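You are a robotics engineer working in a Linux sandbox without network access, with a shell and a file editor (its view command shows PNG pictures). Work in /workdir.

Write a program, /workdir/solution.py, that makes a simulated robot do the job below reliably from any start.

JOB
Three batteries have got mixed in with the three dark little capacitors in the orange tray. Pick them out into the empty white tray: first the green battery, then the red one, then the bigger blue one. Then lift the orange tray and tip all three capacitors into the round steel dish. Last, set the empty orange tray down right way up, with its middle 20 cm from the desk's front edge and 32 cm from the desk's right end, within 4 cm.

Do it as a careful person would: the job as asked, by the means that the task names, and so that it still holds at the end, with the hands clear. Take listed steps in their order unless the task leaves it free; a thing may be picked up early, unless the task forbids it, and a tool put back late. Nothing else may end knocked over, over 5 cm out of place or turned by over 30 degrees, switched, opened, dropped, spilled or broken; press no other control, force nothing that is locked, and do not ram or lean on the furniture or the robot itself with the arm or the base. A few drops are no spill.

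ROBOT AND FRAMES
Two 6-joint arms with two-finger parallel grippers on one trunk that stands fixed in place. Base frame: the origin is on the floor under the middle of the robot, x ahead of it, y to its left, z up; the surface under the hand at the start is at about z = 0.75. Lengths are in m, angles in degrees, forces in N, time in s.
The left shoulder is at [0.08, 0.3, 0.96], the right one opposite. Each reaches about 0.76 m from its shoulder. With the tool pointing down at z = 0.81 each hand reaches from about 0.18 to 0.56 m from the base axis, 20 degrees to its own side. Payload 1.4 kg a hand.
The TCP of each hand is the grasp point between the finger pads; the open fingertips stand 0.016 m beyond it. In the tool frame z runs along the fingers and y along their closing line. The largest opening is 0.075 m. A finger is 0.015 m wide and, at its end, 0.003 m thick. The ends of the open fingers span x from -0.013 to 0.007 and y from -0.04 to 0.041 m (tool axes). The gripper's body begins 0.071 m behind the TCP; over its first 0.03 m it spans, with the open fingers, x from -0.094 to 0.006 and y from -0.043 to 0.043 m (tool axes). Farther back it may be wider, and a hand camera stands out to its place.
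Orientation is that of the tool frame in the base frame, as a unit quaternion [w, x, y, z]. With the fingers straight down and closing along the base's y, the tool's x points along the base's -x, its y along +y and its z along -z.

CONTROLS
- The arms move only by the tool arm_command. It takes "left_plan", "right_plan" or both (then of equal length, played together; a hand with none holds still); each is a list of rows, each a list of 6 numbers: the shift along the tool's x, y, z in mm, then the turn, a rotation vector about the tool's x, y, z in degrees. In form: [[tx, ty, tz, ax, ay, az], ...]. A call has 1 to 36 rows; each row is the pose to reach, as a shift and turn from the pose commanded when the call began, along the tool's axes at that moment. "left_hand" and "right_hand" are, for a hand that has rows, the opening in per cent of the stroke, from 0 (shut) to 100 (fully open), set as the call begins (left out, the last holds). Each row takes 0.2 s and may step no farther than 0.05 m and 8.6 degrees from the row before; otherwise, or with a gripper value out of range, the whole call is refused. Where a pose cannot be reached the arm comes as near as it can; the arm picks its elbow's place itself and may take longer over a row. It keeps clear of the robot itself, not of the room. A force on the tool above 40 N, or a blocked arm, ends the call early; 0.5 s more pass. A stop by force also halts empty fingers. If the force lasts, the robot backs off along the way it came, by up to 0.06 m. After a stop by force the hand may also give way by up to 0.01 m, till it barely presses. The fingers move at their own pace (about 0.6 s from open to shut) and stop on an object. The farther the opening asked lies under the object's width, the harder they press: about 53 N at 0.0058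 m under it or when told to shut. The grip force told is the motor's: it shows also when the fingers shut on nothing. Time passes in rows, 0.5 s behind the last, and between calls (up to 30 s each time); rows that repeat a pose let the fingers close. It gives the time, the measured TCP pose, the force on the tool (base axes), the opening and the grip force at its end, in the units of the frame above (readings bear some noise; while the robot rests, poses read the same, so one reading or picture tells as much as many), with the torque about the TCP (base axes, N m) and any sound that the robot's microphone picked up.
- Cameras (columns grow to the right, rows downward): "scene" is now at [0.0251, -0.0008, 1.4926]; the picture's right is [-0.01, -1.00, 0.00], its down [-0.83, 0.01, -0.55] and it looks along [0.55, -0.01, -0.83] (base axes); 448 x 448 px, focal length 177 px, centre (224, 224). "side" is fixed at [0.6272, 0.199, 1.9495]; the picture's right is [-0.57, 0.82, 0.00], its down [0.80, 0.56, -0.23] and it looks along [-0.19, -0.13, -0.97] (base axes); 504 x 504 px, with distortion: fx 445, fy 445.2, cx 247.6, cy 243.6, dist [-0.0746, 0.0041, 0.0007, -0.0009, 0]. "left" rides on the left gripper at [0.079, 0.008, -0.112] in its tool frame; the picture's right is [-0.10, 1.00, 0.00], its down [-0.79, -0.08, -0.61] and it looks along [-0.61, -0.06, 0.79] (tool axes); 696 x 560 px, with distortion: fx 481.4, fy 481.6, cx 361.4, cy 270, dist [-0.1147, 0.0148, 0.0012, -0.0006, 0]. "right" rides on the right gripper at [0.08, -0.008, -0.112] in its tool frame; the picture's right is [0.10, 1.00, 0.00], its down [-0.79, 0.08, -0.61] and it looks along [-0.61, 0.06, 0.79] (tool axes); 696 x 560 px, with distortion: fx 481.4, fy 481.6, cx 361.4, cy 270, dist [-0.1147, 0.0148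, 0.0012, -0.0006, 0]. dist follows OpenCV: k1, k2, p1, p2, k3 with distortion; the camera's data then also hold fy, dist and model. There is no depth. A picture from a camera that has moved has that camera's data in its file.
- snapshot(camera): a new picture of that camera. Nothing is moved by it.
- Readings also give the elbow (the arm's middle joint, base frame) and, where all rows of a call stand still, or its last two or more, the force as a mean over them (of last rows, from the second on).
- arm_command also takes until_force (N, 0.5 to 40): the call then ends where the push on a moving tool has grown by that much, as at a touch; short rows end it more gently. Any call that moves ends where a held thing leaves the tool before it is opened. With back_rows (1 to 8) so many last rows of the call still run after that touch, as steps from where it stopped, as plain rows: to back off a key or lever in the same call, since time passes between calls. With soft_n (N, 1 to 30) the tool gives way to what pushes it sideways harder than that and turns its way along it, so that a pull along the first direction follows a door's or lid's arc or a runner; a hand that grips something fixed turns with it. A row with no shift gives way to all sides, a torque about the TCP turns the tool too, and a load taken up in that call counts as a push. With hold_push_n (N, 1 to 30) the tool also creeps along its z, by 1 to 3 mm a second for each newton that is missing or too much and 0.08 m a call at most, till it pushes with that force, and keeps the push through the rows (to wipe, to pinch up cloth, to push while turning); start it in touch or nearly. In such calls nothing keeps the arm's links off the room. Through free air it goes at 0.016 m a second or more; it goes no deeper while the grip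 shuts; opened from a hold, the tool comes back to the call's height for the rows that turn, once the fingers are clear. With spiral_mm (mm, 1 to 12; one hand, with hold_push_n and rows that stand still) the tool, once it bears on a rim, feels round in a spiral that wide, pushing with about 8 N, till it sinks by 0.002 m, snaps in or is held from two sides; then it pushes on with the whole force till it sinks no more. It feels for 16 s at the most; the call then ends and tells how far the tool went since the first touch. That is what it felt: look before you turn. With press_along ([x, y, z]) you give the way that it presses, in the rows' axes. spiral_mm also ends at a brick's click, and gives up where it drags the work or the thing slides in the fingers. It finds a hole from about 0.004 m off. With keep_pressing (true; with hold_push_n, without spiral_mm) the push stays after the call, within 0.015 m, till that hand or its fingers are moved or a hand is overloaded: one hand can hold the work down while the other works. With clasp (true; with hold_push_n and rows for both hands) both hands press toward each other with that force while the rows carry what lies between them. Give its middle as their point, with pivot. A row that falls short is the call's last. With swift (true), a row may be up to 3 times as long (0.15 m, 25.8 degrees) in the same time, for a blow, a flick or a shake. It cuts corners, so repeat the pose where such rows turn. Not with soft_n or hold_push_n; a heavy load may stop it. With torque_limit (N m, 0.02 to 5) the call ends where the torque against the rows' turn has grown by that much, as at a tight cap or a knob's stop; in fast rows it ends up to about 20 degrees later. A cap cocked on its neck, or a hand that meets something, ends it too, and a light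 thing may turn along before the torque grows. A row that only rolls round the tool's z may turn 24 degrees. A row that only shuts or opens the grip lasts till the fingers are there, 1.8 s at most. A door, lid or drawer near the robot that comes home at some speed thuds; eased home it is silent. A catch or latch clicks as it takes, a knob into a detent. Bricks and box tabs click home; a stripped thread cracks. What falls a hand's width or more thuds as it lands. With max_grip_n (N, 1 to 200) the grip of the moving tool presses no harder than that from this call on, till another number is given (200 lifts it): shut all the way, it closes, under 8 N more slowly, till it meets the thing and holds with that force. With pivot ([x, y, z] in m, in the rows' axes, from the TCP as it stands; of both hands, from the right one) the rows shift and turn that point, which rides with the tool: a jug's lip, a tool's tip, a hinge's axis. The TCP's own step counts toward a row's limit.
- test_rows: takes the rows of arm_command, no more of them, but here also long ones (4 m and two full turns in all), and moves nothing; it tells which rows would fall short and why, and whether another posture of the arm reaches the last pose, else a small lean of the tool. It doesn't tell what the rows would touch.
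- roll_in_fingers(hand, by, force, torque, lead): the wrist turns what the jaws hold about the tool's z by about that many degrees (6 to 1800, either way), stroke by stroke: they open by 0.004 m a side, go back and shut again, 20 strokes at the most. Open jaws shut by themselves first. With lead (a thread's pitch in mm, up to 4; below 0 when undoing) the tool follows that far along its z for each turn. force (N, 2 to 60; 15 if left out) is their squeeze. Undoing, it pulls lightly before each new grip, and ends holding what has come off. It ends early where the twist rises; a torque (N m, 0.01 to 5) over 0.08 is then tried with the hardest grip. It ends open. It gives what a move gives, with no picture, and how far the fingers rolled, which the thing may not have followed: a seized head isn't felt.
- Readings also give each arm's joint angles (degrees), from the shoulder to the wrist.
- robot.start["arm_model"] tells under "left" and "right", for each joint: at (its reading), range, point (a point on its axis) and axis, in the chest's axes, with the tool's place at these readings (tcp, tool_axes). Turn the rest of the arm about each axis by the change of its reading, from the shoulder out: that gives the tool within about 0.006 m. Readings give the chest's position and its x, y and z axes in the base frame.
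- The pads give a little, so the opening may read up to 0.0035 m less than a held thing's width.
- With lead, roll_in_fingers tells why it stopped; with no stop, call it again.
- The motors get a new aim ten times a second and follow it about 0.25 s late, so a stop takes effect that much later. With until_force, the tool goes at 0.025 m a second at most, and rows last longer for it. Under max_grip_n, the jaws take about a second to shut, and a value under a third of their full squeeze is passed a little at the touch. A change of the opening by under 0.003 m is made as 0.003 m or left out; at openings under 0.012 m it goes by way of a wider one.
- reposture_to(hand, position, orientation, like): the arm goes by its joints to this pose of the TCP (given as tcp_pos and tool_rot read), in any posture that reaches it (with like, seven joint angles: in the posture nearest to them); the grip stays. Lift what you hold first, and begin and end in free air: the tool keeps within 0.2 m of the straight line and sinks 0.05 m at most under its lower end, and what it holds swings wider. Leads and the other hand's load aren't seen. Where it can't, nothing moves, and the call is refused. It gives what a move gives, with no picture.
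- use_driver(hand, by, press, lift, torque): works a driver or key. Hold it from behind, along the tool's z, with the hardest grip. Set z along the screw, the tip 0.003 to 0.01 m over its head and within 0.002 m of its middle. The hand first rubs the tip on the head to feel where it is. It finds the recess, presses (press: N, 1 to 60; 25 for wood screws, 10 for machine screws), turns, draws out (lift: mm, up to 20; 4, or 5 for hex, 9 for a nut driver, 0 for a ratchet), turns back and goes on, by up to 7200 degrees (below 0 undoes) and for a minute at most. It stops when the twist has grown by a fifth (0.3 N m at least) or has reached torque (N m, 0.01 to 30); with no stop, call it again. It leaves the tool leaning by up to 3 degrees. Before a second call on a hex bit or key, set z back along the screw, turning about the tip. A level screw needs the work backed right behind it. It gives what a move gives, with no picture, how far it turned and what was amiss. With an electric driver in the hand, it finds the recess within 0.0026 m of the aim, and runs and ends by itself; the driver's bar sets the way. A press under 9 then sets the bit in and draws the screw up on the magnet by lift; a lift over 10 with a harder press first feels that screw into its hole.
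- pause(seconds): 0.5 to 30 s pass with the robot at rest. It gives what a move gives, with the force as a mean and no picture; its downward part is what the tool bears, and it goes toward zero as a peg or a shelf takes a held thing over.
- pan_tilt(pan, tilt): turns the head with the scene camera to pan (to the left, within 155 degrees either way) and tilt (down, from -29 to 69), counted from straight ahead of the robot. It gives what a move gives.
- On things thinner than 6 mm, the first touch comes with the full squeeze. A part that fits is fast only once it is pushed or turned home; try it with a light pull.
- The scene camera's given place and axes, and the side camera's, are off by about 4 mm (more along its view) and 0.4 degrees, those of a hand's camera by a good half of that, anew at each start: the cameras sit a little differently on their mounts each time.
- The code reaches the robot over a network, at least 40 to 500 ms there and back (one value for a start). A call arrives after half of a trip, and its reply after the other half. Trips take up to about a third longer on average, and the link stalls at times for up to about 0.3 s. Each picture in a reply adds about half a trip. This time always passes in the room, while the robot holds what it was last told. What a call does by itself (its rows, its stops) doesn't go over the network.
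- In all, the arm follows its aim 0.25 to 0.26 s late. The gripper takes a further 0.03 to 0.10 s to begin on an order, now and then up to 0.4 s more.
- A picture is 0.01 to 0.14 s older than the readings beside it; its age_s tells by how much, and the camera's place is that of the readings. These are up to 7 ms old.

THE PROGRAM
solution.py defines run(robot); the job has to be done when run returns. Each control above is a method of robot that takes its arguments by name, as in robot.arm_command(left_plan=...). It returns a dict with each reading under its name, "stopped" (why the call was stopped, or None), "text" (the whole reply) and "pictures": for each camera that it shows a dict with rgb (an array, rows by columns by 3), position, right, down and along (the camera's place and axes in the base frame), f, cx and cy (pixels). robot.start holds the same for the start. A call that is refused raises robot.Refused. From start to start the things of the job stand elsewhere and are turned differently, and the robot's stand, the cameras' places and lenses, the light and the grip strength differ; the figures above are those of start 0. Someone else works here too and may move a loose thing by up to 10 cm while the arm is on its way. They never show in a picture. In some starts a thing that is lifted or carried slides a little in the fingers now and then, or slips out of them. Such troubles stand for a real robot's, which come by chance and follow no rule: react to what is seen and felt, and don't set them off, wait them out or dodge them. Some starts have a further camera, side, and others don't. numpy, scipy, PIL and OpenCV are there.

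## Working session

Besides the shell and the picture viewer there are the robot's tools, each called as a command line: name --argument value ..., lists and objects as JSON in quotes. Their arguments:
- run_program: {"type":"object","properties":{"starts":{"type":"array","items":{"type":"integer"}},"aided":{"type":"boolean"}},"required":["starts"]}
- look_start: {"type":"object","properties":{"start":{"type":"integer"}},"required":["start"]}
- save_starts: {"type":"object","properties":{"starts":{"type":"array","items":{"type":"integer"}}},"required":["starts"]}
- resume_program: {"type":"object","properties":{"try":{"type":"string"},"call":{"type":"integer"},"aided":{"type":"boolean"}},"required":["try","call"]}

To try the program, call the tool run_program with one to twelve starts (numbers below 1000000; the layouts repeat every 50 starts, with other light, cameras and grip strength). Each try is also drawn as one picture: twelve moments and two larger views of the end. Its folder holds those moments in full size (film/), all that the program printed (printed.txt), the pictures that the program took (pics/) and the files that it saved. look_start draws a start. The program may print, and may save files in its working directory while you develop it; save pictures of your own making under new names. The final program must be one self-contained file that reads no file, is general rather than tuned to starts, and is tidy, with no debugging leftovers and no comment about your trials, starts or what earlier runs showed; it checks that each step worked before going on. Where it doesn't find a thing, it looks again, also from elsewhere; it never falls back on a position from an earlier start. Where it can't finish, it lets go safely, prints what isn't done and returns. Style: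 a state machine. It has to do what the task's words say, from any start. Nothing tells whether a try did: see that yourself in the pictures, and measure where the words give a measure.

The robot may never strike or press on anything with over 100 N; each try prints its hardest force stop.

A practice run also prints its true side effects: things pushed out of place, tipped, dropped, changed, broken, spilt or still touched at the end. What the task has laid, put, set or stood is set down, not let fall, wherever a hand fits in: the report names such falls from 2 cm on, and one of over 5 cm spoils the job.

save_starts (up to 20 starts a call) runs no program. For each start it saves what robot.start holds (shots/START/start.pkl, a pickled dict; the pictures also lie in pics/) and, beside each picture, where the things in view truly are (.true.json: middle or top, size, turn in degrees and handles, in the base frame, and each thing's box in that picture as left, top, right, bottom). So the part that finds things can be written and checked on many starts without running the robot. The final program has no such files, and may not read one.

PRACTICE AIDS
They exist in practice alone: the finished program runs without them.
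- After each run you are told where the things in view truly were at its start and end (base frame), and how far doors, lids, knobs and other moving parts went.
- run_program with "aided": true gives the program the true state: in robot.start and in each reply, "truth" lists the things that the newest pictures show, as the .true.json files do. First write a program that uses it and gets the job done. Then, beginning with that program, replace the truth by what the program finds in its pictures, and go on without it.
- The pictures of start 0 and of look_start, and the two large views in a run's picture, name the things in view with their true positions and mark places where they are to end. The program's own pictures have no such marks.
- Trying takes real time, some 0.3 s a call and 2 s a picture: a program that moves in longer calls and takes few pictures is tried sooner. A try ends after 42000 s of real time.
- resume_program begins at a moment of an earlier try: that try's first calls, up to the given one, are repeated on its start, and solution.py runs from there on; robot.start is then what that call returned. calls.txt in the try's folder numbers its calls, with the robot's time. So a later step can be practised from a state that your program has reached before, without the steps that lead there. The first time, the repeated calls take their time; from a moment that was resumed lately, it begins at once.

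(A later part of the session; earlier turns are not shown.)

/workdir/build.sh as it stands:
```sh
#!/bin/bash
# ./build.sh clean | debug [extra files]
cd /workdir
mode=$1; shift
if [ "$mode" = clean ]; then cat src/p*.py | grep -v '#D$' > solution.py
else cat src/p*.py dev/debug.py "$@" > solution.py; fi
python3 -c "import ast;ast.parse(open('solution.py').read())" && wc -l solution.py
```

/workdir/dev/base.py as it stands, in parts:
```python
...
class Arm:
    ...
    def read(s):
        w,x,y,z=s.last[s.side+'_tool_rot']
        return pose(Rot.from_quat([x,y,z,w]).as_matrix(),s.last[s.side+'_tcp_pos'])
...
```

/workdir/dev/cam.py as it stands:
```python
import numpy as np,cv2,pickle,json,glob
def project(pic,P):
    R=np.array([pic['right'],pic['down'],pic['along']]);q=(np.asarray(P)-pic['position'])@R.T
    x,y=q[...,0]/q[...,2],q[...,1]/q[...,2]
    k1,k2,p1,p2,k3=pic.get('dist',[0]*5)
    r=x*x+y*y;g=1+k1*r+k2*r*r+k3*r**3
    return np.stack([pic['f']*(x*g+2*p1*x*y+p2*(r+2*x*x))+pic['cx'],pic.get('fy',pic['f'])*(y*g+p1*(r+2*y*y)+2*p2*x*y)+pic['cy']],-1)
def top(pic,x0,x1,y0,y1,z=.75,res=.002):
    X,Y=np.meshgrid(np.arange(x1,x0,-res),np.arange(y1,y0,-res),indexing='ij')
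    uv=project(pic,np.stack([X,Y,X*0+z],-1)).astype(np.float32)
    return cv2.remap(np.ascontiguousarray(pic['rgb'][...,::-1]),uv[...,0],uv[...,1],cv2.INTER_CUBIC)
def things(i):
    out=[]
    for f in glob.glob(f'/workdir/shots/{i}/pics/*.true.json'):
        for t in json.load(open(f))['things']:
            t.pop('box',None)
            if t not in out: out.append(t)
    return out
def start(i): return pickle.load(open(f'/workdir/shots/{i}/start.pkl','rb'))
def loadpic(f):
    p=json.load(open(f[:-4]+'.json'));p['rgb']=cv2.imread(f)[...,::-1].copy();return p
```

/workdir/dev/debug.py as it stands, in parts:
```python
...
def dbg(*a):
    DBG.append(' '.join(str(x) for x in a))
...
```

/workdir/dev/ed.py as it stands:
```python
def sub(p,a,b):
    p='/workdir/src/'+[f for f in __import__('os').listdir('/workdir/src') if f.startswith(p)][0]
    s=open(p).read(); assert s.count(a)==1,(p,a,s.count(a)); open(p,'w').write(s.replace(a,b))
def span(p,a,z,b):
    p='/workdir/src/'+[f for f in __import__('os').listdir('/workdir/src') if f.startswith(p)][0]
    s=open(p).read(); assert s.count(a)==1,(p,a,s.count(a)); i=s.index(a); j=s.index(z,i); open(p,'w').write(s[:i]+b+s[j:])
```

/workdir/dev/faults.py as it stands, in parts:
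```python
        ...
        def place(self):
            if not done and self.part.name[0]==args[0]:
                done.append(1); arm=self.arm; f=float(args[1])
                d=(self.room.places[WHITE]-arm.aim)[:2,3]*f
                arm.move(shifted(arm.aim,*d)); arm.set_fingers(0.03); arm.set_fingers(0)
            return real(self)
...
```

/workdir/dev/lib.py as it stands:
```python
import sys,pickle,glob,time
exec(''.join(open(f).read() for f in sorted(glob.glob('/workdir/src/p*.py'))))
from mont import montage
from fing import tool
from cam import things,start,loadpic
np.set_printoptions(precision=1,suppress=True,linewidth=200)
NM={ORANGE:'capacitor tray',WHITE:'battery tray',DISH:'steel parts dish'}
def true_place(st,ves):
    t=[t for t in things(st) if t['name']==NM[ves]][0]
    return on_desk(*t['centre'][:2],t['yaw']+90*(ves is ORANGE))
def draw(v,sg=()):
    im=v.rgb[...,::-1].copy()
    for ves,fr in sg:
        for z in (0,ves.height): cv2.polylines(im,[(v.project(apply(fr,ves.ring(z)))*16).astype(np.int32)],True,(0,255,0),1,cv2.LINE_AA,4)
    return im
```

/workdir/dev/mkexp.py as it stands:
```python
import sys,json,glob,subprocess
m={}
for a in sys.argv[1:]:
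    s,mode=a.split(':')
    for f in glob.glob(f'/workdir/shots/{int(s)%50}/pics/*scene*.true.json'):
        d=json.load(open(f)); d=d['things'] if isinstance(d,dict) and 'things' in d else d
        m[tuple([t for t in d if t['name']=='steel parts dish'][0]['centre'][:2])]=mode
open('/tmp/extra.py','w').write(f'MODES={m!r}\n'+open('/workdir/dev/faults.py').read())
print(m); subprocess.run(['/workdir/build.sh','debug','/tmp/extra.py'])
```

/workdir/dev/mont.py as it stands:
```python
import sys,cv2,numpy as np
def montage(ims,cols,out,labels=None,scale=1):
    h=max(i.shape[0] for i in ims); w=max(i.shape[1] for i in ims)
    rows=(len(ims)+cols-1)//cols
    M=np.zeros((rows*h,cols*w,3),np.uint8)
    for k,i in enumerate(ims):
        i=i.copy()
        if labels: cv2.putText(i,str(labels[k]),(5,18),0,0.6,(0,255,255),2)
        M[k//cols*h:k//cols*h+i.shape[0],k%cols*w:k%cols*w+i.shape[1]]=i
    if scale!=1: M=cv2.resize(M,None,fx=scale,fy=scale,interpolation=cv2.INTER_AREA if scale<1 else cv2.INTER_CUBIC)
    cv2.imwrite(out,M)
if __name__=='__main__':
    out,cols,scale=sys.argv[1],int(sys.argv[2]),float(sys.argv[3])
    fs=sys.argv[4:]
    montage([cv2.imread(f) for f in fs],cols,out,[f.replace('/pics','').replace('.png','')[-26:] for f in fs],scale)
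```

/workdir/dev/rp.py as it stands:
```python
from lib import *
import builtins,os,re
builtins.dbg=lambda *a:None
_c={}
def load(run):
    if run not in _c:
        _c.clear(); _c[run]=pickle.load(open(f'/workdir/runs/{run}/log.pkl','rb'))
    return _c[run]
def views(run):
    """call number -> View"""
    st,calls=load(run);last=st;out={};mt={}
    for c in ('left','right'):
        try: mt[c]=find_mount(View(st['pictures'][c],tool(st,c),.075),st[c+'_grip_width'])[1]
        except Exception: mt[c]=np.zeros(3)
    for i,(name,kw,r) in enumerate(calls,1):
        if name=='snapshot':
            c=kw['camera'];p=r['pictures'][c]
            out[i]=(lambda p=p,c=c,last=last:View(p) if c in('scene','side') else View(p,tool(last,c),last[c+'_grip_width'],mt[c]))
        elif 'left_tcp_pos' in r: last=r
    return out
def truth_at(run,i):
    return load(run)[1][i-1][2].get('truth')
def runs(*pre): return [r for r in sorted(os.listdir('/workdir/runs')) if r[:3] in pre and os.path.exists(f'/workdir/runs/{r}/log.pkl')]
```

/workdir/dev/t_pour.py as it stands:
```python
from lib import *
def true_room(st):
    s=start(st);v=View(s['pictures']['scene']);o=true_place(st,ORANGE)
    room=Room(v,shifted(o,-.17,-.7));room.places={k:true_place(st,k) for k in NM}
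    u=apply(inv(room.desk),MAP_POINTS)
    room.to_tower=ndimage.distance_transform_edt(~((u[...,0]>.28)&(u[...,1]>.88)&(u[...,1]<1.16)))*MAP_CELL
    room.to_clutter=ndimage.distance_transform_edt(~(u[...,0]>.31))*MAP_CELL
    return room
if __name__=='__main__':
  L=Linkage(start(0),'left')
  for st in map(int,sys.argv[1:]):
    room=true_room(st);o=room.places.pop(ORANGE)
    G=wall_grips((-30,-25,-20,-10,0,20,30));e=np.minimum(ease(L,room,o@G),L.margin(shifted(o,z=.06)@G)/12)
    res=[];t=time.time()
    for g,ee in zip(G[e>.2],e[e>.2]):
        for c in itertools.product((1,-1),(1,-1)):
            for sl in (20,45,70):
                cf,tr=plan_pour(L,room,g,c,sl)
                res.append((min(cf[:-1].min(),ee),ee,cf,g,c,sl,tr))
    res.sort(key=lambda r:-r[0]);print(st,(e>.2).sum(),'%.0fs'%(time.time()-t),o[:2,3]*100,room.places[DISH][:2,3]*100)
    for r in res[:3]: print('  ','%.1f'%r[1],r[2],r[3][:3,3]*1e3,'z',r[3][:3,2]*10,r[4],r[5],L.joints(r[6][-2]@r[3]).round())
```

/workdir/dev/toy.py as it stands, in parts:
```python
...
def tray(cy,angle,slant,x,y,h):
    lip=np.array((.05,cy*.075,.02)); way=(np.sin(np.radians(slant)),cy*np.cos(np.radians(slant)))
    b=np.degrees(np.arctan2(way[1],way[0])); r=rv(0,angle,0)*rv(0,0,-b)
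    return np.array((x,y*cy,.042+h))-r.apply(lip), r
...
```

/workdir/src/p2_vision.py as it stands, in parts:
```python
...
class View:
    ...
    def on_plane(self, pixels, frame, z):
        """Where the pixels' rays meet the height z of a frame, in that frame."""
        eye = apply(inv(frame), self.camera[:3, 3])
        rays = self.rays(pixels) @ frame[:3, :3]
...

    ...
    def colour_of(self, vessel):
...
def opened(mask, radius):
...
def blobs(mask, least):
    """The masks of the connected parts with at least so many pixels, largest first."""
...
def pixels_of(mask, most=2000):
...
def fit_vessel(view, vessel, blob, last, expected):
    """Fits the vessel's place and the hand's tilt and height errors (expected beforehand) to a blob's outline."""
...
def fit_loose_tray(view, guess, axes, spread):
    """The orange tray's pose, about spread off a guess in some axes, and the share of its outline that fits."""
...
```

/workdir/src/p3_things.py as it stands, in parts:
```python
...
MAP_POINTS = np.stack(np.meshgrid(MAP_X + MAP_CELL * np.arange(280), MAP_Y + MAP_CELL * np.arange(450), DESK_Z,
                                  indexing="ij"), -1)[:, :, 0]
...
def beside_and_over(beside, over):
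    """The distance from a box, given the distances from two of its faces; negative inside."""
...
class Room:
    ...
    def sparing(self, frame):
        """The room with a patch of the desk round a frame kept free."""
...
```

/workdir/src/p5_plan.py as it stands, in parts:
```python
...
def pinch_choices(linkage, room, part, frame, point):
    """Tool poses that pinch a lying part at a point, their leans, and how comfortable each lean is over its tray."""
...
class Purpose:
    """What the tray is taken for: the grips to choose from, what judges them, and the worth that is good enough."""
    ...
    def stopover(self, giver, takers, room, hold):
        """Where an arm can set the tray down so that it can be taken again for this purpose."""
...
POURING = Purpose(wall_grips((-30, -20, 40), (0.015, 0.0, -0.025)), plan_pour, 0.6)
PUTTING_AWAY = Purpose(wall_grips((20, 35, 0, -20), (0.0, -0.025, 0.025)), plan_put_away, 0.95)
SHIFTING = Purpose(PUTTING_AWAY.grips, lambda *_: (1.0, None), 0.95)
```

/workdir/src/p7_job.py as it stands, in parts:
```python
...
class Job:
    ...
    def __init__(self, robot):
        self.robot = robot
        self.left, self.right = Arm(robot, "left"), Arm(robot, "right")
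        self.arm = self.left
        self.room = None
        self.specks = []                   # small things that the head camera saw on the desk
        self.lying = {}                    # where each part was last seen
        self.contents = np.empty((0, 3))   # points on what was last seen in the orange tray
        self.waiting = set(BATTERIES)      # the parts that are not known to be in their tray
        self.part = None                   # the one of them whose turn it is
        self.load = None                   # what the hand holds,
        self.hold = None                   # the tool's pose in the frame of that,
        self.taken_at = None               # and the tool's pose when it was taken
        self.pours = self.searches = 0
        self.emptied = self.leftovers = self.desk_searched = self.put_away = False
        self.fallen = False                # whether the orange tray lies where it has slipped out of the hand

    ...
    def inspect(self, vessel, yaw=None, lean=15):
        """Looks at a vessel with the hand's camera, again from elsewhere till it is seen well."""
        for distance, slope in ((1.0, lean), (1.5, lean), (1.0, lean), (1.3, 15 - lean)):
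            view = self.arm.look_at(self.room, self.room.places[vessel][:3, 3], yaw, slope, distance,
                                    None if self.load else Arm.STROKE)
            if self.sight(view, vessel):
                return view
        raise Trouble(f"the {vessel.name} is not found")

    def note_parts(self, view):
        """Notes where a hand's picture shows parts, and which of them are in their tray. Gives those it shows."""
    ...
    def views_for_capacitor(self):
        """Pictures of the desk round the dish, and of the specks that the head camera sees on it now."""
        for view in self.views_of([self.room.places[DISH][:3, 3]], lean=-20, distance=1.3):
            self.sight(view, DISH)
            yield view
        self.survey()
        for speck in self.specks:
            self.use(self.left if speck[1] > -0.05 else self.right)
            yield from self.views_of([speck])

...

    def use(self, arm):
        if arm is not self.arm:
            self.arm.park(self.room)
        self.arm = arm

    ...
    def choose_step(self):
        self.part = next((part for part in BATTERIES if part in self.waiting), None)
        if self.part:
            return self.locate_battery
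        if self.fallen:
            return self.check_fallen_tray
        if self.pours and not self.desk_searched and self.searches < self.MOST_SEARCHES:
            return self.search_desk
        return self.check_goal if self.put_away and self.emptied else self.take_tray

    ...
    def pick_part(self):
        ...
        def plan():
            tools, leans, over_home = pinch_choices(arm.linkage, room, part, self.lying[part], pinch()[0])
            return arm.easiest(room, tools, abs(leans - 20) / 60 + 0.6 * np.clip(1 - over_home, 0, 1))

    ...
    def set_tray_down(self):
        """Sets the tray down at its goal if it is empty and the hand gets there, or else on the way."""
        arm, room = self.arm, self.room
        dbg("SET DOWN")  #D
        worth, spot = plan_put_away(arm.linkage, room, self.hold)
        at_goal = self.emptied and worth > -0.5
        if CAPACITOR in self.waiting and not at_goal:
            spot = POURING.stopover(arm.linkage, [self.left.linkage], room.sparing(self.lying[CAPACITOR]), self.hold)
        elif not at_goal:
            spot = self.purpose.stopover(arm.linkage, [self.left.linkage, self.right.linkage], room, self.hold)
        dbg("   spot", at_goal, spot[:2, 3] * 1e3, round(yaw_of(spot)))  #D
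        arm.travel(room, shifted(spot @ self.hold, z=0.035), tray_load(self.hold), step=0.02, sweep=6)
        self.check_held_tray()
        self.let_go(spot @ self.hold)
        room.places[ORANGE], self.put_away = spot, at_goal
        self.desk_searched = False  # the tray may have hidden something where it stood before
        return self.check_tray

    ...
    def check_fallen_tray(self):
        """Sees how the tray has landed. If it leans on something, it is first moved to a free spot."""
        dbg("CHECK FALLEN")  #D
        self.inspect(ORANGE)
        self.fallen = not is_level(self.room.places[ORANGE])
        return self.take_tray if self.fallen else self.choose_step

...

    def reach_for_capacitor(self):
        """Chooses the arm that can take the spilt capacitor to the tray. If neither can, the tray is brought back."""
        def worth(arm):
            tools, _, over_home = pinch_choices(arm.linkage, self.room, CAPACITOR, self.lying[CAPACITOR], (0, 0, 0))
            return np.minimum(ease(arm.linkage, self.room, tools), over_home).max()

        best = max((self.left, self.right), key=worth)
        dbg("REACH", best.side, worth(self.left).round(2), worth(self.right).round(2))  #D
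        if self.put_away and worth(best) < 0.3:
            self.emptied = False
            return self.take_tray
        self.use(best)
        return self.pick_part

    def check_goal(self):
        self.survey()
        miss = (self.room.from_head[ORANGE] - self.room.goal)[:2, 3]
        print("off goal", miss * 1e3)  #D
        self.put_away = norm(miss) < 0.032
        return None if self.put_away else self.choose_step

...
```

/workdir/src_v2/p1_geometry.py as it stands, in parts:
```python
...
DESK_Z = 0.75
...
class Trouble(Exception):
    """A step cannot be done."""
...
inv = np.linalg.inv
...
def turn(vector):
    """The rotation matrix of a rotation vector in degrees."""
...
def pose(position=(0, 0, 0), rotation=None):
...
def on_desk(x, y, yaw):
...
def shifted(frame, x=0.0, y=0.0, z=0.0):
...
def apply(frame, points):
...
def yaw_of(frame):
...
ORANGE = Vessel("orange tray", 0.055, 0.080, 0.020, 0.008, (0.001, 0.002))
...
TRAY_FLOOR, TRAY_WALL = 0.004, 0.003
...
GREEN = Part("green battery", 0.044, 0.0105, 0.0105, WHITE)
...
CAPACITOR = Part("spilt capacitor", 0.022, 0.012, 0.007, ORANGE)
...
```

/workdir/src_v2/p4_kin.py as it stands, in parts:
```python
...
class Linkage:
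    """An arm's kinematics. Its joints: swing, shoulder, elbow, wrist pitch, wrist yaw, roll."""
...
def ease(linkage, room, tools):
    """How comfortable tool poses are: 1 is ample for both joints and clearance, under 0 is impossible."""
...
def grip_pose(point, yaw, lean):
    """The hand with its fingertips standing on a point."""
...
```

run_program --starts '[22,36]' --aided true

```text
start 22: the program ran to its end; ended at 494 s after 244 calls; force stops 0; side effects: none; picture: runs/027_start22/film.png
truly, at the start (base frame, m): small battery middle [0.505, 0.24, 0.759], turned 0.0 degrees; battery tray middle [0.512, 0.494, 0.758], turned -178.0 degrees; small battery middle [0.505, 0.2, 0.759], turned 0.0 degrees; aa battery middle [0.505, 0.16, 0.761], turned 0.0 degrees; capacitor tray middle [0.52, 0.2, 0.76], turned -90.0 degrees; steel parts dish middle [0.496, 0.019, 0.771], turned -177.0 degrees; capacitor middle [0.555, 0.249, 0.759], turned -90.0 degrees; capacitor middle [0.555, 0.164, 0.76], turned -90.0 degrees; bare desk strip top [0.48, 0.07, 0.75], turned -90.0 degrees; power resistor middle [0.686, -0.308, 0.758], turned -84.0 degrees; glass fuse middle [0.692, -0.202, 0.757], turned -98.0 degrees; precision screwdriver middle [0.723, -0.421, 0.756], turned -6.0 degrees; power resistor middle [0.73, -0.31, 0.758], turned -89.0 degrees; parts tray middle [0.735, -0.27, 0.758], turned -92.0 degrees; precision screwdriver middle [0.733, -0.454, 0.756], turned 3.0 degrees; blown fuse middle [0.732, -0.204, 0.757], turned -88.0 degrees
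truly, at the end (base frame, m): small battery middle [0.503, 0.523, 0.759], turned 2.0 degrees; battery tray middle [0.512, 0.494, 0.758], turned -178.0 degrees; small battery middle [0.504, 0.491, 0.759], turned 2.0 degrees; aa battery middle [0.502, 0.448, 0.761], turned 3.0 degrees; capacitor tray middle [0.443, 0.219, 0.767], turned -89.0 degrees; steel parts dish middle [0.496, 0.019, 0.771], turned -177.0 degrees; capacitor middle [0.422, 0.23, 0.755], turned 83.0 degrees; capacitor middle [0.376, 0.154, 0.754], turned 13.0 degrees; capacitor middle [0.541, 0.23, 0.756], turned 173.0 degrees; bare desk strip top [0.48, 0.07, 0.75], turned -90.0 degrees
truly, parts that move: computer power button slides from 0 (shut) to 2 (open) mm: -0 at the start, -0 to -0 on the way, -0 at the end
FAULT late,0,0.17
Trouble: the orange tray is not found
Trouble: the orange tray is not found
Trouble: the orange tray is not found
Trouble: the orange tray is not found
Trouble: the orange tray is not found
Trouble: the orange tray is not found
Trouble: the orange tray is not found
Trouble: the orange tray is not found
Trouble: the orange tray is not found
Trouble: the orange tray is not found
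Trouble: the orange tray is not found
Trouble: the orange tray is not found
Not done: setting the orange tray down at its place

start 36: the program ran to its end; ended at 533 s after 295 calls; force stops 0; side effects: none; picture: runs/027_start36/film.png
truly, at the start (base frame, m): small battery middle [0.505, 0.14, 0.759], turned 0.0 degrees; battery tray middle [0.507, 0.327, 0.758], turned 50.0 degrees; small battery middle [0.505, 0.1, 0.759], turned 0.0 degrees; aa battery middle [0.505, 0.06, 0.761], turned 0.0 degrees; capacitor tray middle [0.52, 0.1, 0.76], turned -90.0 degrees; steel parts dish middle [0.472, -0.097, 0.771], turned -15.0 degrees; capacitor middle [0.555, 0.149, 0.759], turned -90.0 degrees; capacitor middle [0.555, 0.064, 0.76], turned -90.0 degrees; bare desk strip top [0.48, -0.03, 0.75], turned -90.0 degrees; glass fuse middle [0.692, -0.302, 0.757], turned -98.0 degrees; power resistor middle [0.686, -0.408, 0.758], turned -84.0 degrees; blown fuse middle [0.732, -0.304, 0.757], turned -88.0 degrees; parts tray middle [0.735, -0.37, 0.758], turned -92.0 degrees; power resistor middle [0.73, -0.41, 0.758], turned -89.0 degrees; precision screwdriver middle [0.723, -0.521, 0.756], turned -6.0 degrees; plastic jug middle [0.584, 0.637, 0.818], turned -10.0 degrees
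truly, at the end (base frame, m): small battery middle [0.504, 0.359, 0.759], turned 0.0 degrees; battery tray middle [0.507, 0.327, 0.758], turned 50.0 degrees; small battery middle [0.5, 0.326, 0.759], turned 0.0 degrees; aa battery middle [0.505, 0.299, 0.761], turned 0.0 degrees; capacitor tray middle [0.559, -0.301, 0.76], turned -91.0 degrees; steel parts dish middle [0.472, -0.097, 0.771], turned -15.0 degrees; capacitor middle [0.455, -0.112, 0.769], turned -146.0 degrees; capacitor middle [0.432, -0.092, 0.77], turned -71.0 degrees; bare desk strip top [0.48, -0.03, 0.75], turned -90.0 degrees; plastic jug middle [0.584, 0.637, 0.818], turned -10.0 degrees
truly, parts that move: computer power button slides from 0 (shut) to 2 (open) mm: -0 at the start, -0 to -0 on the way, -0 at the end
FAULT late,0,0.17
Trouble: the left arm was stopped in row 5 (left hand): the held thing left the tool; the commanded pose is now the measured one
Trouble: the left arm was stopped in row 5 (left hand): the held thing left the tool; the commanded pose is now the measured one
off goal [ 10.2 -10.4]
The job is done.
```

```bash
cd /workdir/runs; awk '/^POUR/{f=1} f' 027_start22/dbg.txt | grep -v 'held\|miss\|dish wood\|parts' | cut -c1-150 | sed -n '1,48p' | grep -v '#1[0-9][0-9] l n\|#9[0-9] l n'; echo =====;  awk '/^POUR/{f=1} f' 027_start36/dbg.txt | grep -v '^  #\|sight\|held\|miss\|dish wood\|parts\|grip\|pinch' | cut -c1-110 | tr '\n' ';'; ls 027_start22/pics/*right.png | sed -n 2,6p
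```

```text
POUR
  #85 snap scene
   pour 0.8 6
  #86 l n28 t159.6 aim[542.3 235.3 895.4] lag[-3.5  3.6 -2.6] [0.6 0.9 0.8] w2.3 F[-2.8 -0.5 -0.2] m62 
  #87 snap scene
  #88 l n28 t166.8 aim[509.  251.6 864.7] lag[-0.5 -1.2 -2.3] [0.1 0.7 0.3] w2.3 F[-2.4 -0.5  1.1] m13 
  #89 l n12 t170.1 aim[509.  251.6 864.7] lag[ 1.3 -0.7 -0.2] [ 0.4 -0.1  0.3] w2.3 F[ 0.1 -0.7  1.5] m13 
  #90 snap scene
    TRUE capacitor tray [483. 198. 889.] -90.0 115
    TRUE capacitor [422. 231. 755.] 83.0 135
    TRUE capacitor [376. 154. 754.] 13.0 45
    TRUE capacitor [541. 230. 756.] 173.0 45
SET DOWN
   spot False [441. 218.] 0
  #93 snap left
CHECK TRAY
  #100 snap left
   sight orange tray [447.8 213.9] yaw -0.5 s0.99 d3.6 e[-1.9  3.3  6.3] TRUE [443. 219. 767.] -89.0 6
   contents 0
TAKE TRAY
   grip right 1.0 (array([ -8.5, -78.5,  20.5]), array([ 5.7,  0. , -8.2]))
  #102 r n23 t205.6 aim[370.3 175.3 850.1] lag[2.9 0.8 5.5] [ 0.8 -0.2 -0.4] w75.0 F[ -6.6 -12.2  -0.6] m20 
  #103 snap right
   sight orange tray None TRUE [443. 219. 767.] -89.0 6
  #104 r n4 t208.5 aim[331.5 156.  900.1] lag[ 3.3  0.9 -4.6] [-0.1  0.1  0.1] w75.0 F[ 3.5  5.8 -0.2] m31 
  #105 snap right
   sight orange tray None TRUE [443. 219. 767.] -89.0 6
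  #106 r n4 t211.4 aim[370.3 175.3 850.1] lag[-0.9 -2.6  3. ] [-0.2  0.1 -0.2] w75.0 F[-2.7 -3.7 -0.3] m20 
  #107 snap right
   sight orange tray None TRUE [443. 219. 767.] -89.0 6
  #108 r n3 t214.1 aim[347.  163.7 880.1] lag[ 2.6 -2.6 -7.2] [-0.2  0.3  0. ] w75.0 F[3.3 5.4 0.6] m28 
  #109 snap right
   sight orange tray None TRUE [443. 219. 767.] -89.0 6
TROUBLE Trouble('the orange tray is not found') 
RECOVER
  #110 r n4 t217.1 aim[347.  163.7 880.1] lag[ 2.4 -2.6 -7.2] [-0.2  0.3  0. ] w75.0 F[2.6 5.7 0.7] m28 
  #111 r n5 t219.1 aim[347.  163.7 930.1] lag[ 1.5 -2.8 -3. ] [-0.   0.4  0.1] w75.0 F[-1.4 -3.9 -2.4] m15 
SURVEY
  #112 r n17 t223.7 aim[ 220. -460.  940.] lag[-1.8 -1.1 -0.4] [ 0.  -0.3  0. ] w75.0 F[-2.2  2.4 -2.8] m22 
=====
POUR;   pour 0.8 7;    TRUE capacitor tray [461.  83. 880.] -107.0 123;    TRUE capacitor [541. 105. 755.] -138.0 135;    TRUE capacitor [403.  25. 754.] -14.0 135;    TRUE capacitor [472.  61. 772.] -6.0 90;SET DOWN;   spot False [448.5 121.2] 0;CHECK TRAY;   contents 0;TAKE TRAY;SET DOWN;   spot True [ 560.6 -298.3] 0;CHECK TRAY;   contents 0;SEARCH;REACH right -7.3 3.09;PICK spilt capacitor;PLACE spilt capacitor;SEARCH;REACH right -7.39 2.52;PICK spilt capacitor;PLACE spilt capacitor;SEARCH;SURVEY;room [ 560.6 -298.3] [array([505.9, 324.4]), array([ 475.4, -100.5]), array([ 566.7, -301.3])] specks [[545.3 ;REACH right -7.41 1.9;PICK spilt capacitor;PLACE spilt capacitor;SEARCH;SURVEY;room [ 560.6 -298.3] [array([505.9, 324.4]), array([ 474.8, -100.4]), array([ 568.6, -299.8])] specks [];TAKE TRAY;SET DOWN;   spot False [ 550.6 -298.3] 0;CHECK TRAY;   contents 634;SEARCH;SURVEY;room [ 560.6 -298.3] [array([505.9, 324.4]), array([ 475.4, -100.5]), array([ 551.8, -299.1])] specks [];TAKE TRAY;POUR;   pour 0.8 6;    TRUE capacitor tray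 [ 455. -118.  884.] -75.0 115;    TRUE capacitor [ 455. -112.  769.] -146.0 90;    TRUE capacitor [453. -59. 768.] -89.0 90;    TRUE capacitor [432. -92. 770.] -71.0 0;SET DOWN;   spot True [ 560.6 -298.3] 0;CHECK TRAY;   contents 0;SEARCH;SURVEY;room [ 560.6 -298.3] [array([505.9, 324.4]), array([ 475.1, -101.4]), array([ 562.3, -297.7])] specks [];SURVEY;room [ 560.6 -298.3] [array([505.9, 324.4]), array([ 475.1, -101.4]), array([ 562.3, -297.7])] specks [];027_start22/pics/131_right.png
027_start22/pics/133_right.png
027_start22/pics/135_right.png
027_start22/pics/137_right.png
027_start22/pics/144_right.png
```

```bash
cd /workdir/dev && python3 mont.py m1.png 2 0.7 ../runs/027_start22/pics/{131,133,135,137}_right.png
```

```text
(no output)
```

View /workdir/dev/m1.png

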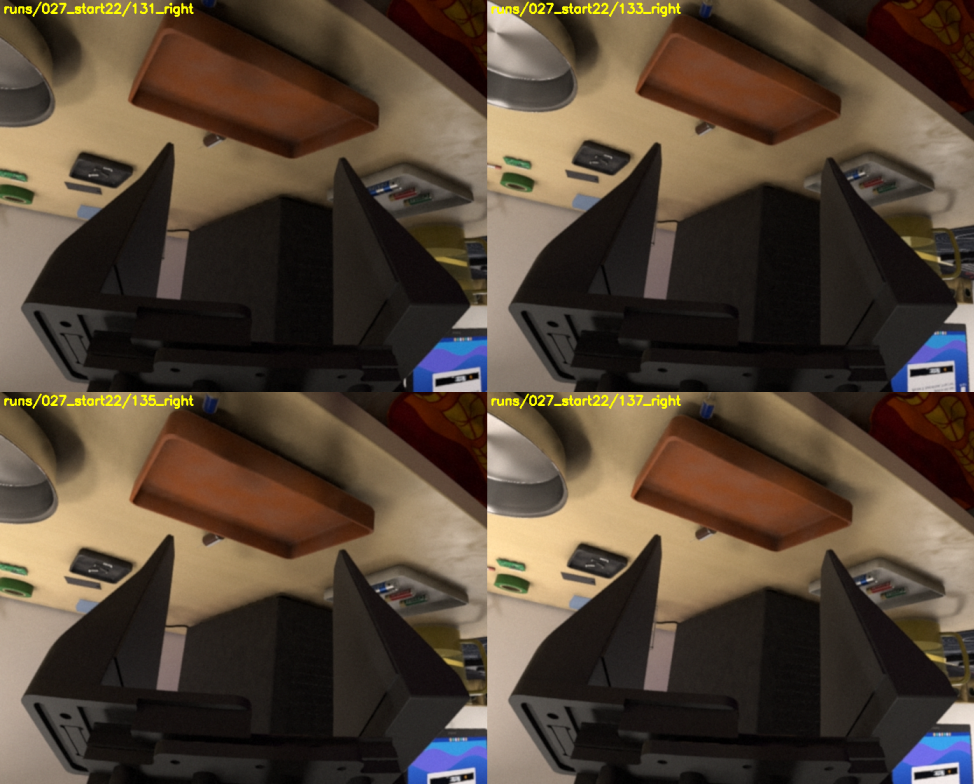

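```bash
cd /workdir/dev && cat > /tmp/a.py <<'E'
from rp import *
import lib
V=views('027_start22'); last=on_desk(.4478,.2139,0)
for i in (103,105,107,109):
    v=V[i](); b=blobs(opened(v.colour_of(ORANGE),1),2500)[0]
    flat=v.on_plane(pixels_of(b),np.eye(4),DESK_Z+.02)[:,:2]
    g=fit_vessel(v,ORANGE,b,last,np.zeros(3))
    print(i,cv2.contourArea(cv2.convexHull(flat.astype(np.float32)))/(4*.055*.08),g.level[:2,3]*1e3,g.errors*(1,1,1e3),round(g.score,2),round(g.doubt*1e3,1))
    t,s=fit_loose_tray(v,last,last,(0.03,0.03,0.02,15,15,15)); print('   loose',t[:3,3]*1e3,t[:3,2]*100,s)
E
./py /tmp/a.py; cat toy1.out | tail -n +5
```

```text
103 0.9119621024632585 [457.6 207.9] [1.4 8.6 7.4] 0.0 1.1
   loose [440.6 210.4 747.6] [16.4 -2.  98.6] 0.995260663507109
105 0.9194451715782703 [462.3 205.8] [1.6 7.7 7. ] 0.0 1.7
   loose [439.8 209.3 744.7] [16.  -1.8 98.7] 0.9909502262443439
107 0.9188366059578481 [460.3 206.1] [1.5 8.4 7.4] 0.0 1.1
   loose [443.5 208.8 746.9] [15.9 -2.1 98.7] 0.9899497487437185
109 0.9202597170465171 [460.  207.3] [1.5 8.  7.8] 0.0 1.3
   loose [440.5 210.  746.3] [15.9 -1.9 98.7] 0.9915611814345991
swing45 old            | d0.25 out  40 by cap [18  9 17] stay 4 vh p50/90 [0.56 0.86] wall p50/80/95 [67. 81. 92.]
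swing45 low            | d0.25 out  29 by cap [12  6 15] stay 0 vh p50/90 [0.52 0.69] wall p50/80/95 [50. 63. 76.]
```

```bash
cd /workdir/dev && cat > e4.py <<'E'
from ed import *
sub('p7','''        raise Trouble(f"the {vessel.name} is not found")

    def note_parts''','''        self.may_lean |= vessel is ORANGE
        raise Trouble(f"the {vessel.name} is not found")

    def note_parts''')
p='/workdir/src/p7_job.py'; s=open(p).read()
s=s.replace("self.fallen = False                # whether the orange tray lies where it has slipped out of the hand","self.may_lean = False              # whether the orange tray may rest on something, as after a fall")
s=s.replace('self.fallen','self.may_lean').replace('check_fallen_tray','check_leaning')
s=s.replace("Sees how the tray has landed. If it leans on something, it is first moved to a free spot.","Sees how the tray stands. If it leans on something, it is first moved to a free spot.")
open(p,'w').write(s)
E
./py e4.py; grep -n "may_lean" ../src/p7_job.py; ./py mkexp.py 22:late,0,0.17; sleep 240; cat toy1.out | tail -n +7
```

```text
25:        self.may_lean = False              # whether the orange tray may rest on something, as after a fall
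36:        if vessel is ORANGE and self.may_lean:
58:        self.may_lean |= vessel is ORANGE
149:        return PUTTING_AWAY if self.emptied else SHIFTING if self.may_lean or self.put_away else POURING
177:        if self.may_lean:
279:            if not same_pose(place, room.places[ORANGE], 0.04 if self.may_lean else 0.015, 10):
291:        self.put_away = self.may_lean = False
354:        self.may_lean = not is_level(self.room.places[ORANGE])
355:        return self.take_tray if self.may_lean else self.choose_step
394:        self.may_lean |= self.load is ORANGE
1792 solution.py
{(0.496, 0.019): 'late,0,0.17'}
```

run_program --starts '[22]' --aided true

```text
start 22: the program ran to its end; ended at 426 s after 216 calls; force stops 0; side effects: none; picture: runs/028_start22/film.png
truly, at the start (base frame, m): small battery middle [0.505, 0.24, 0.759], turned 0.0 degrees; battery tray middle [0.512, 0.494, 0.758], turned -178.0 degrees; small battery middle [0.505, 0.2, 0.759], turned 0.0 degrees; aa battery middle [0.505, 0.16, 0.761], turned 0.0 degrees; capacitor tray middle [0.52, 0.2, 0.76], turned -90.0 degrees; steel parts dish middle [0.496, 0.019, 0.771], turned -177.0 degrees; capacitor middle [0.555, 0.249, 0.759], turned -90.0 degrees; capacitor middle [0.555, 0.164, 0.76], turned -90.0 degrees; bare desk strip top [0.48, 0.07, 0.75], turned -90.0 degrees; power resistor middle [0.686, -0.308, 0.758], turned -84.0 degrees; glass fuse middle [0.692, -0.202, 0.757], turned -98.0 degrees; precision screwdriver middle [0.723, -0.421, 0.756], turned -6.0 degrees; power resistor middle [0.73, -0.31, 0.758], turned -89.0 degrees; parts tray middle [0.735, -0.27, 0.758], turned -92.0 degrees; precision screwdriver middle [0.733, -0.454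, 0.756], turned 3.0 degrees; blown fuse middle [0.732, -0.204, 0.757], turned -88.0 degrees
truly, at the end (base frame, m): small battery middle [0.507, 0.526, 0.759], turned 5.0 degrees; battery tray middle [0.512, 0.494, 0.758], turned -178.0 degrees; small battery middle [0.505, 0.489, 0.759], turned 2.0 degrees; aa battery middle [0.502, 0.446, 0.761], turned 2.0 degrees; capacitor tray middle [0.46, -0.186, 0.76], turned -73.0 degrees; steel parts dish middle [0.496, 0.019, 0.771], turned -177.0 degrees; capacitor middle [0.463, 0.29, 0.755], turned 151.0 degrees; capacitor middle [0.421, 0.286, 0.756], turned -51.0 degrees; bare desk strip top [0.48, 0.07, 0.75], turned -90.0 degrees
truly, parts that move: computer power button slides from 0 (shut) to 2 (open) mm: -0 at the start, -0 to -0 on the way, -0 at the end
FAULT late,0,0.17
Trouble: the orange tray is not found
Trouble: the orange tray has been moved
Trouble: the left arm cannot get there
Trouble: the left arm cannot get there
Trouble: the left arm cannot get there
Trouble: the left arm cannot get there
Trouble: the left arm cannot get there
Trouble: the left arm cannot get there
Trouble: the left arm cannot get there
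Trouble: the left arm cannot get there
Trouble: the left arm cannot get there
Trouble: the left arm cannot get there
Not done: putting the spilt capacitor in the orange tray; tipping the capacitors into the dish; setting the orange tray down at its place
```

```bash
cd /workdir/runs; awk '/^POUR/{f=1} f' 028_start22/dbg.txt | grep -v '^  #\|held\|dish wood\|parts\|pinch\|white' | cut -c1-150 | head -72; cat ../dev/toy1.out | tail -n +7
```

```text
POUR
   pour 0.8 6
    TRUE capacitor tray [482. 201. 890.] -90.0 115
    TRUE capacitor [461. 288. 755.] 154.0 180
    TRUE capacitor [414. 145. 754.] 18.0 0
    TRUE capacitor [423. 278. 756.] -29.0 180
SET DOWN
   spot False [441. 218.] 0
   miss [ 6.7 -4.  10.5]
CHECK TRAY
   sight orange tray [449.8 207.7] yaw -0.1 s1.00 d3.4 e[-0.1  3.5 11.2] TRUE [443. 216. 769.] -88.0 6
   contents 0
TAKE TRAY
   grip right 1.0 (array([ -8.5, -78.5,  20.5]), array([ 5.7,  0. , -8.2]))
   sight orange tray None TRUE [443. 216. 769.] -88.0 6
   sight orange tray None TRUE [443. 216. 769.] -88.0 6
   sight orange tray None TRUE [443. 216. 769.] -88.0 6
   sight orange tray None TRUE [443. 216. 769.] -88.0 6
TROUBLE Trouble('the orange tray is not found') 
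RECOVER
SURVEY
room [ 551. -182.] [array([517.8, 491.3]), array([496.8,  21.7]), array([449.8, 207.7])] specks []
CHECK FALLEN
   sight orange tray [441.4 208.6] yaw 0.3 LEAN [14.4 -6.5 98.7] z750 s1.00 d0.0 e[0. 0. 0.] TRUE [443. 216. 769.] -88.0 6
TAKE TRAY
   grip right 0.96 (array([ -8.5, -78.5,  20.5]), array([ 5.7,  0. , -8.2]))
   sight orange tray [442.  208.1] yaw 0.3 LEAN [14.6 -6.4 98.7] z750 s0.99 d0.0 e[0. 0. 0.] TRUE [443. 216. 769.] -88.0 6
   grip right 1.0 (array([-33.5, -78.5,  20.5]), array([ 5.7,  0. , -8.2]))
   sight orange tray [492.7 226.3] yaw -17.1 LEAN [15.8 -3.1 98.7] z750 s0.94 d0.0 e[0. 0. 0.] TRUE [494. 237. 766.] -104.0 6
TROUBLE Trouble('the orange tray has been moved') 
RECOVER
SURVEY
room [ 551. -182.] [array([517.8, 491.3]), array([496.8,  21.7]), array([492.7, 226.3])] specks [[421.9 146.1 750. ]
 [408.6 142.6 750. ]
 [425.2 282.3 750. ]
 [421.2 274.3 750. ]
 [409.5 282.6 750. ]]
CHECK FALLEN
   sight orange tray [486.6 230.5] yaw -17.3 LEAN [15.3 -2.3 98.8] z747 s0.90 d0.0 e[0. 0. 0.] TRUE [494. 237. 766.] -104.0 6
TAKE TRAY
   grip right -1.0 False
   grip left 0.51 (array([-33.5,  78.5,  20.5]), array([ 5.7,  0. , -8.2]))
   sight orange tray [509.4 229.9] yaw 164.1 s0.99 d1.7 e[ 0.8  8.8 10.7] TRUE [494. 237. 766.] -104.0 6
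   grip left 0.51 (array([-33.5,  78.5,  20.5]), array([ 5.7,  0. , -8.2]))
   sight orange tray [500.4 236.3] yaw -16.9 s0.99 d1.1 e[1.6 8.5 4.3] TRUE [494. 237. 766.] -104.0 6
   miss [ 3.9  0.6 -1.2]
SET DOWN
   spot True [ 535.5 -166.4] 0
   miss [ 1.3 -1.  -4.8]
CHECK TRAY
   sight orange tray [ 531.2 -167.3] yaw -0.6 s0.99 d0.8 e[ 0.9  3.3 -3.1] TRUE [ 527. -168.  760.] -88.0 0
   contents 0
SEARCH
   sight steel dish [496.3  21. ] yaw 40.1 s0.99 d1.1 e[-0.2  3.2 -0.6] TRUE [496.  19. 771.] -177.0 0
SURVEY
room [ 551. -182.] [array([517.8, 491.3]), array([496.3,  21. ]), array([ 531.2, -167.3])] specks [[440.2 283.2 750. ]
 [422.  145.8 750. ]
 [408.6 142.6 750. ]
 [421.3 292.2 750. ]]
REACH left -1.75 -4.68
TAKE TRAY
   grip left 0.61 (array([-33.5,  78.5,  20.5]), array([ 5.7,  0. , -8.2]))
   sight orange tray [ 531.6 -167.2] yaw -0.9 s0.99 d0.9 e[ 0.9  2.5 -5.1] TRUE [ 527. -168.  760.] -88.0 0
   grip left 0.57 (array([-33.5,  78.5,  20.5]), array([ 5.7,  0. , -8.2]))
   sight orange tray [ 530.7 -161. ] yaw -0.3 s1.00 d1.5 e[ 1.1  2.9 -6.7] TRUE [ 527. -168.  760.] -88.0 0
   miss [ 5.1 -4.9  0.6]
SET DOWN
   spot False [ 461. -182.] 15
   miss [ 2.2 -2.2  1.2]
CHECK TRAY
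   sight orange tray [ 464.9 -183.5] yaw 13.8 s0.99 d0.8 e[ 1.1  2.8 -5.9] TRUE [ 460. -186.  760.] -73.0 0
   contents 0
swing55 low            | d0.25 out  39 by cap [20 11 15] stay 0 vh p50/90 [0.5 0.7] wall p50/80/95 [33. 61. 71.]
low45                  | d0.25 out   4 by cap [1 2 1] stay 0 vh p50/90 [0.45 0.71] wall p50/80/95 [ 0. 30. 89.]
```

```bash
cd /workdir/dev && cat > e5.py <<'E'
from ed import *
span('p7','    def reach_for_capacitor(self):','    def check_goal','''    def reach_for_capacitor(self):
        """Chooses the arm that can take the spilt capacitor to the tray. If neither can, the tray is brought nearer."""
        frame = self.lying[CAPACITOR]

        def comforts(arm):
            tools, _, over_home = pinch_choices(arm.linkage, self.room, CAPACITOR, frame, (0, 0, 0))
            to_pick = ease(arm.linkage, self.room, tools)
            return np.minimum(to_pick, over_home).max(), to_pick.max()

        best = max((self.left, self.right), key=comforts)
        dbg("REACH", best.side, np.round(comforts(self.left), 2), np.round(comforts(self.right), 2))  #D
        if comforts(best)[0] > 0.3:
            self.use(best)
            return self.pick_part
        self.desk_searched = comforts(self.arm_near(frame[:3, 3]))[1] < 0.3
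        return self.choose_step if self.desk_searched else self.take_tray

''')
sub('p7','''        return PUTTING_AWAY if self.emptied else SHIFTING if self.may_lean or self.put_away else POURING
''','''        if self.part is CAPACITOR or self.may_lean and not self.emptied:
            return SHIFTING
        return PUTTING_AWAY if self.emptied else POURING
''')
sub('p7','''            self.use(self.left if speck[1] > -0.05 else self.right)
''','''            self.use(self.arm_near(speck))
''')
sub('p7','''    def use(self, arm):''','''    def arm_near(self, place):
        return self.left if place[1] > -0.05 else self.right

    def use(self, arm):''')
sub('p7','''        at_goal = self.emptied and worth > -0.5
        if CAPACITOR in self.waiting and not at_goal:
            spot = POURING.stopover(arm.linkage, [self.left.linkage], room.sparing(self.lying[CAPACITOR]), self.hold)
''','''        at_goal = self.purpose is PUTTING_AWAY and worth > -0.5
        if self.part is CAPACITOR:
            spilt = self.lying[CAPACITOR]
            spot = FILLING.stopover(arm.linkage, [self.arm_near(spilt[:3, 3]).linkage], room.sparing(spilt), self.hold)
''')
sub('p7','0.6 * np.clip(1 - over_home, 0, 1)','0.6 * np.clip(1 - over_home, 0, 3)')
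sub('p5','''SHIFTING = Purpose(PUTTING_AWAY.grips, lambda *_: (1.0, None), 0.95)''','''SHIFTING = Purpose(PUTTING_AWAY.grips, lambda *_: (1.0, None), 0.95)
FILLING = Purpose(np.array([grip_pose((0, 0, TRAY_FLOOR), 0, 20)]), SHIFTING.plan, 0.95)''')
E
./py e5.py; cat > /tmp/a.py <<'E'
from t_pour import *
ch=[]
for st in range(50):
    s=start(st); room=true_room(st); u=apply(inv(room.desk),MAP_POINTS)
    room.to_tower=beside_and_over(.275-u[...,0],.882-u[...,1])-.015
    L=Linkage(s,'left'); f=shifted(room.places[ORANGE]@pose(rotation=turn((0,0,-yaw_of(room.places[ORANGE])))),-.015,0,.004)
    tools,leans,oh=pinch_choices(L,room,GREEN,f,(0,0,0)); e=ease(L,room,tools)
    b=[np.where(e<.1,-9,np.minimum(e,1)-abs(leans-20)/60-.6*np.clip(1-oh,0,k)).argmax() for k in (1,3)]
    if b[0]!=b[1]: print(st,leans[b],oh[b])
print('done')
E
./py /tmp/a.py; ./py mkexp.py 22:late,0,0.17 40:late,0,0.17; tail -n +9 toy1.out
```

```text
done
1802 solution.py
{(0.496, 0.019): 'late,0,0.17', (0.557, 0.018): 'late,0,0.17'}
```

run_program --starts '[22,40]' --aided true

```text
start 22: the program ran to its end; ended at 453 s after 209 calls; force stops 0; side effects: none; picture: runs/029_start22/film.png
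truly, at the start (base frame, m): small battery middle [0.505, 0.24, 0.759], turned 0.0 degrees; battery tray middle [0.512, 0.494, 0.758], turned -178.0 degrees; small battery middle [0.505, 0.2, 0.759], turned 0.0 degrees; aa battery middle [0.505, 0.16, 0.761], turned 0.0 degrees; capacitor tray middle [0.52, 0.2, 0.76], turned -90.0 degrees; steel parts dish middle [0.496, 0.019, 0.771], turned -177.0 degrees; capacitor middle [0.555, 0.249, 0.759], turned -90.0 degrees; capacitor middle [0.555, 0.164, 0.76], turned -90.0 degrees; bare desk strip top [0.48, 0.07, 0.75], turned -90.0 degrees; power resistor middle [0.686, -0.308, 0.758], turned -84.0 degrees; glass fuse middle [0.692, -0.202, 0.757], turned -98.0 degrees; precision screwdriver middle [0.723, -0.421, 0.756], turned -6.0 degrees; power resistor middle [0.73, -0.31, 0.758], turned -89.0 degrees; parts tray middle [0.735, -0.27, 0.758], turned -92.0 degrees; precision screwdriver middle [0.733, -0.454, 0.756], turned 3.0 degrees; blown fuse middle [0.732, -0.204, 0.757], turned -88.0 degrees
truly, at the end (base frame, m): small battery middle [0.505, 0.521, 0.759], turned 2.0 degrees; battery tray middle [0.512, 0.494, 0.758], turned -178.0 degrees; small battery middle [0.509, 0.479, 0.759], turned 2.0 degrees; aa battery middle [0.507, 0.447, 0.761], turned -178.0 degrees; capacitor tray middle [0.547, -0.187, 0.76], turned -89.0 degrees; steel parts dish middle [0.496, 0.019, 0.771], turned -177.0 degrees; capacitor middle [0.448, 0.207, 0.755], turned -13.0 degrees; capacitor middle [0.475, 0.114, 0.754], turned 99.0 degrees; capacitor middle [0.526, 0.236, 0.756], turned -157.0 degrees; bare desk strip top [0.48, 0.07, 0.75], turned -90.0 degrees
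truly, parts that move: computer power button slides from 0 (shut) to 2 (open) mm: -0 at the start, -0 to -0 on the way, -0 at the end
FAULT late,0,0.17
Trouble: the right arm cannot get there
Trouble: the right arm cannot get there
Trouble: the spilt capacitor is no longer there
Trouble: the right arm cannot get there
Trouble: the right arm cannot get there
Trouble: the right arm cannot get there
Trouble: the right arm cannot get there
Trouble: the right arm cannot get there
Trouble: the right arm cannot get there
Trouble: the spilt capacitor is no longer there
off goal [-6.8 -7.3]
Not done: putting the spilt capacitor in the orange tray

start 40: the program ran to its end; ended at 687 s after 465 calls; force stops 0; side effects: none; picture: runs/029_start40/film.png
truly, at the start (base frame, m): small battery middle [0.555, 0.24, 0.759], turned 0.0 degrees; battery tray middle [0.578, 0.4, 0.758], turned -171.0 degrees; small battery middle [0.555, 0.2, 0.759], turned 0.0 degrees; aa battery middle [0.555, 0.16, 0.761], turned 0.0 degrees; capacitor tray middle [0.57, 0.2, 0.76], turned -90.0 degrees; steel parts dish middle [0.557, 0.018, 0.771], turned 0.0 degrees; capacitor middle [0.605, 0.249, 0.759], turned -90.0 degrees; capacitor middle [0.608, 0.209, 0.758], turned -90.0 degrees; capacitor middle [0.605, 0.164, 0.76], turned -90.0 degrees; bare desk strip top [0.53, 0.07, 0.75], turned -90.0 degrees; power resistor middle [0.736, -0.308, 0.758], turned -84.0 degrees; precision screwdriver middle [0.773, -0.421, 0.756], turned -6.0 degrees; power resistor middle [0.78, -0.31, 0.758], turned -89.0 degrees; case screw middle [0.752, 0.158, 0.756], turned 50.0 degrees; parts tray middle [0.785, -0.27, 0.758], turned -92.0 degrees; precision screwdriver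 middle [0.783, -0.454, 0.756], turned 3.0 degrees
truly, at the end (base frame, m): small battery middle [0.577, 0.435, 0.759], turned -3.0 degrees; battery tray middle [0.579, 0.4, 0.758], turned -171.0 degrees; small battery middle [0.576, 0.399, 0.759], turned -3.0 degrees; aa battery middle [0.573, 0.367, 0.761], turned -3.0 degrees; capacitor tray middle [0.6, -0.186, 0.76], turned -88.0 degrees; steel parts dish middle [0.557, 0.018, 0.771], turned 0.0 degrees; capacitor middle [0.584, 0.18, 0.755], turned -162.0 degrees; capacitor middle [0.56, 0.116, 0.754], turned 89.0 degrees; capacitor middle [0.566, 0.187, 0.772], turned 55.0 degrees; bare desk strip top [0.53, 0.07, 0.75], turned -90.0 degrees
FAULT late,0,0.17
Trouble: the orange tray is not found
off goal [ 0.1 -1.6]
Not done: putting the spilt capacitor in the orange tray
```

```bash
cd /workdir/runs; awk '/^SEARCH/{f=1} f' 029_start22/dbg.txt | grep -v '^  #\|held\|dish wood\|pinch\|sight\|RECOVER\|^room\|SURVEY' | sed 's/TRUE.*//' | cut -c1-90 | head -24 | tr '\n' ';'; echo; echo ====; awk '/^SEARCH/{f=1} f' 029_start40/dbg.txt | grep -v '^  #\|held\|dish wood\|pinch\|sight\|RECOVER\|^room\|SURVEY\|miss\|contents\|CHECK' | sed 's/TRUE.*//; s/(array.*//' | cut -c1-90 | head -40 | tr '\n' ';'; tail -n +9 ../dev/toy1.out
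```

```text
SEARCH;   parts s[478.  111.6]75 ;REACH right [-2.8  2.9] [0.6 0.6];PICK spilt capacitor;   parts s[517.9 215. ]90 ;TROUBLE Trouble('the right arm cannot get there') ; [455.9 203.3 750. ]; [473.8 120.8 750. ]];SEARCH;   parts s[478.5 112.3]71 ;REACH right [-2.8  2.7] [0.6 0.6];PICK spilt capacitor;   parts s[518.4 212.7]79 ;TROUBLE Trouble('the right arm cannot get there') ; [455.9 203.3 750. ]; [473.8 120.8 750. ]];SEARCH;   parts s[478.6 111.6]82 ;REACH right [-2.8  3.1] [0.6 0.6];PICK spilt capacitor;   parts g[512.1 492.9]23 ;TROUBLE Trouble('the spilt capacitor is no longer there') ; [455.9 203.3 750. ]; [473.8 120.8 750. ]];
====
SEARCH;   parts b[605.9 381.6]79 ; [561.8 128.  750. ]];   parts s[582.7 180. ]165 ;REACH left [-3.8  3.1] [-4.8 -4.8];TAKE TRAY;   grip right 1.0 ;   grip right 1.0 ;SET DOWN;   spot False [ 591. -186.] 0;SEARCH;   parts b[603.9 379.2]79 ; [561.8 128.  750. ]];   parts s[582.5 180.4]165 ;REACH left [-3.8  3.1] [-4.8 -4.8];TAKE TRAY;   grip right 1.0 ;   grip right 1.0 ;SET DOWN;   spot False [ 591. -186.] 0;SEARCH;   parts b[590.5 366.9]19 ; [562.4 128.7 750. ]];   parts s[582.5 180.1]166 ;REACH left [-3.7  3.1] [-4.7 -4.7];TAKE TRAY;   grip right 1.0 ;   grip right 1.0 ;SET DOWN;   spot False [ 591. -186.] 0;SEARCH;   parts b[603.3 379.7]83 ; [561.8 128.  750. ]];   parts s[582.6 180.1]172 ;REACH left [-3.7  2.9] [-4. -4.];TAKE TRAY;   grip right 1.0 ;   grip right 1.0 ;SET DOWN;   spot False [ 591. -186.] 0;low70                  | d0.25 out  97 by cap [ 0 97  0] stay 0 vh p50/90 [0.52 0.85] wall p50/80/95 [63. 74. 85.]
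slant5 old             | d0.25 out  13 by cap [6 7 2] stay 1 vh p50/90 [0.55 0.87] wall p50/80/95 [ 0. 38. 59.]
```

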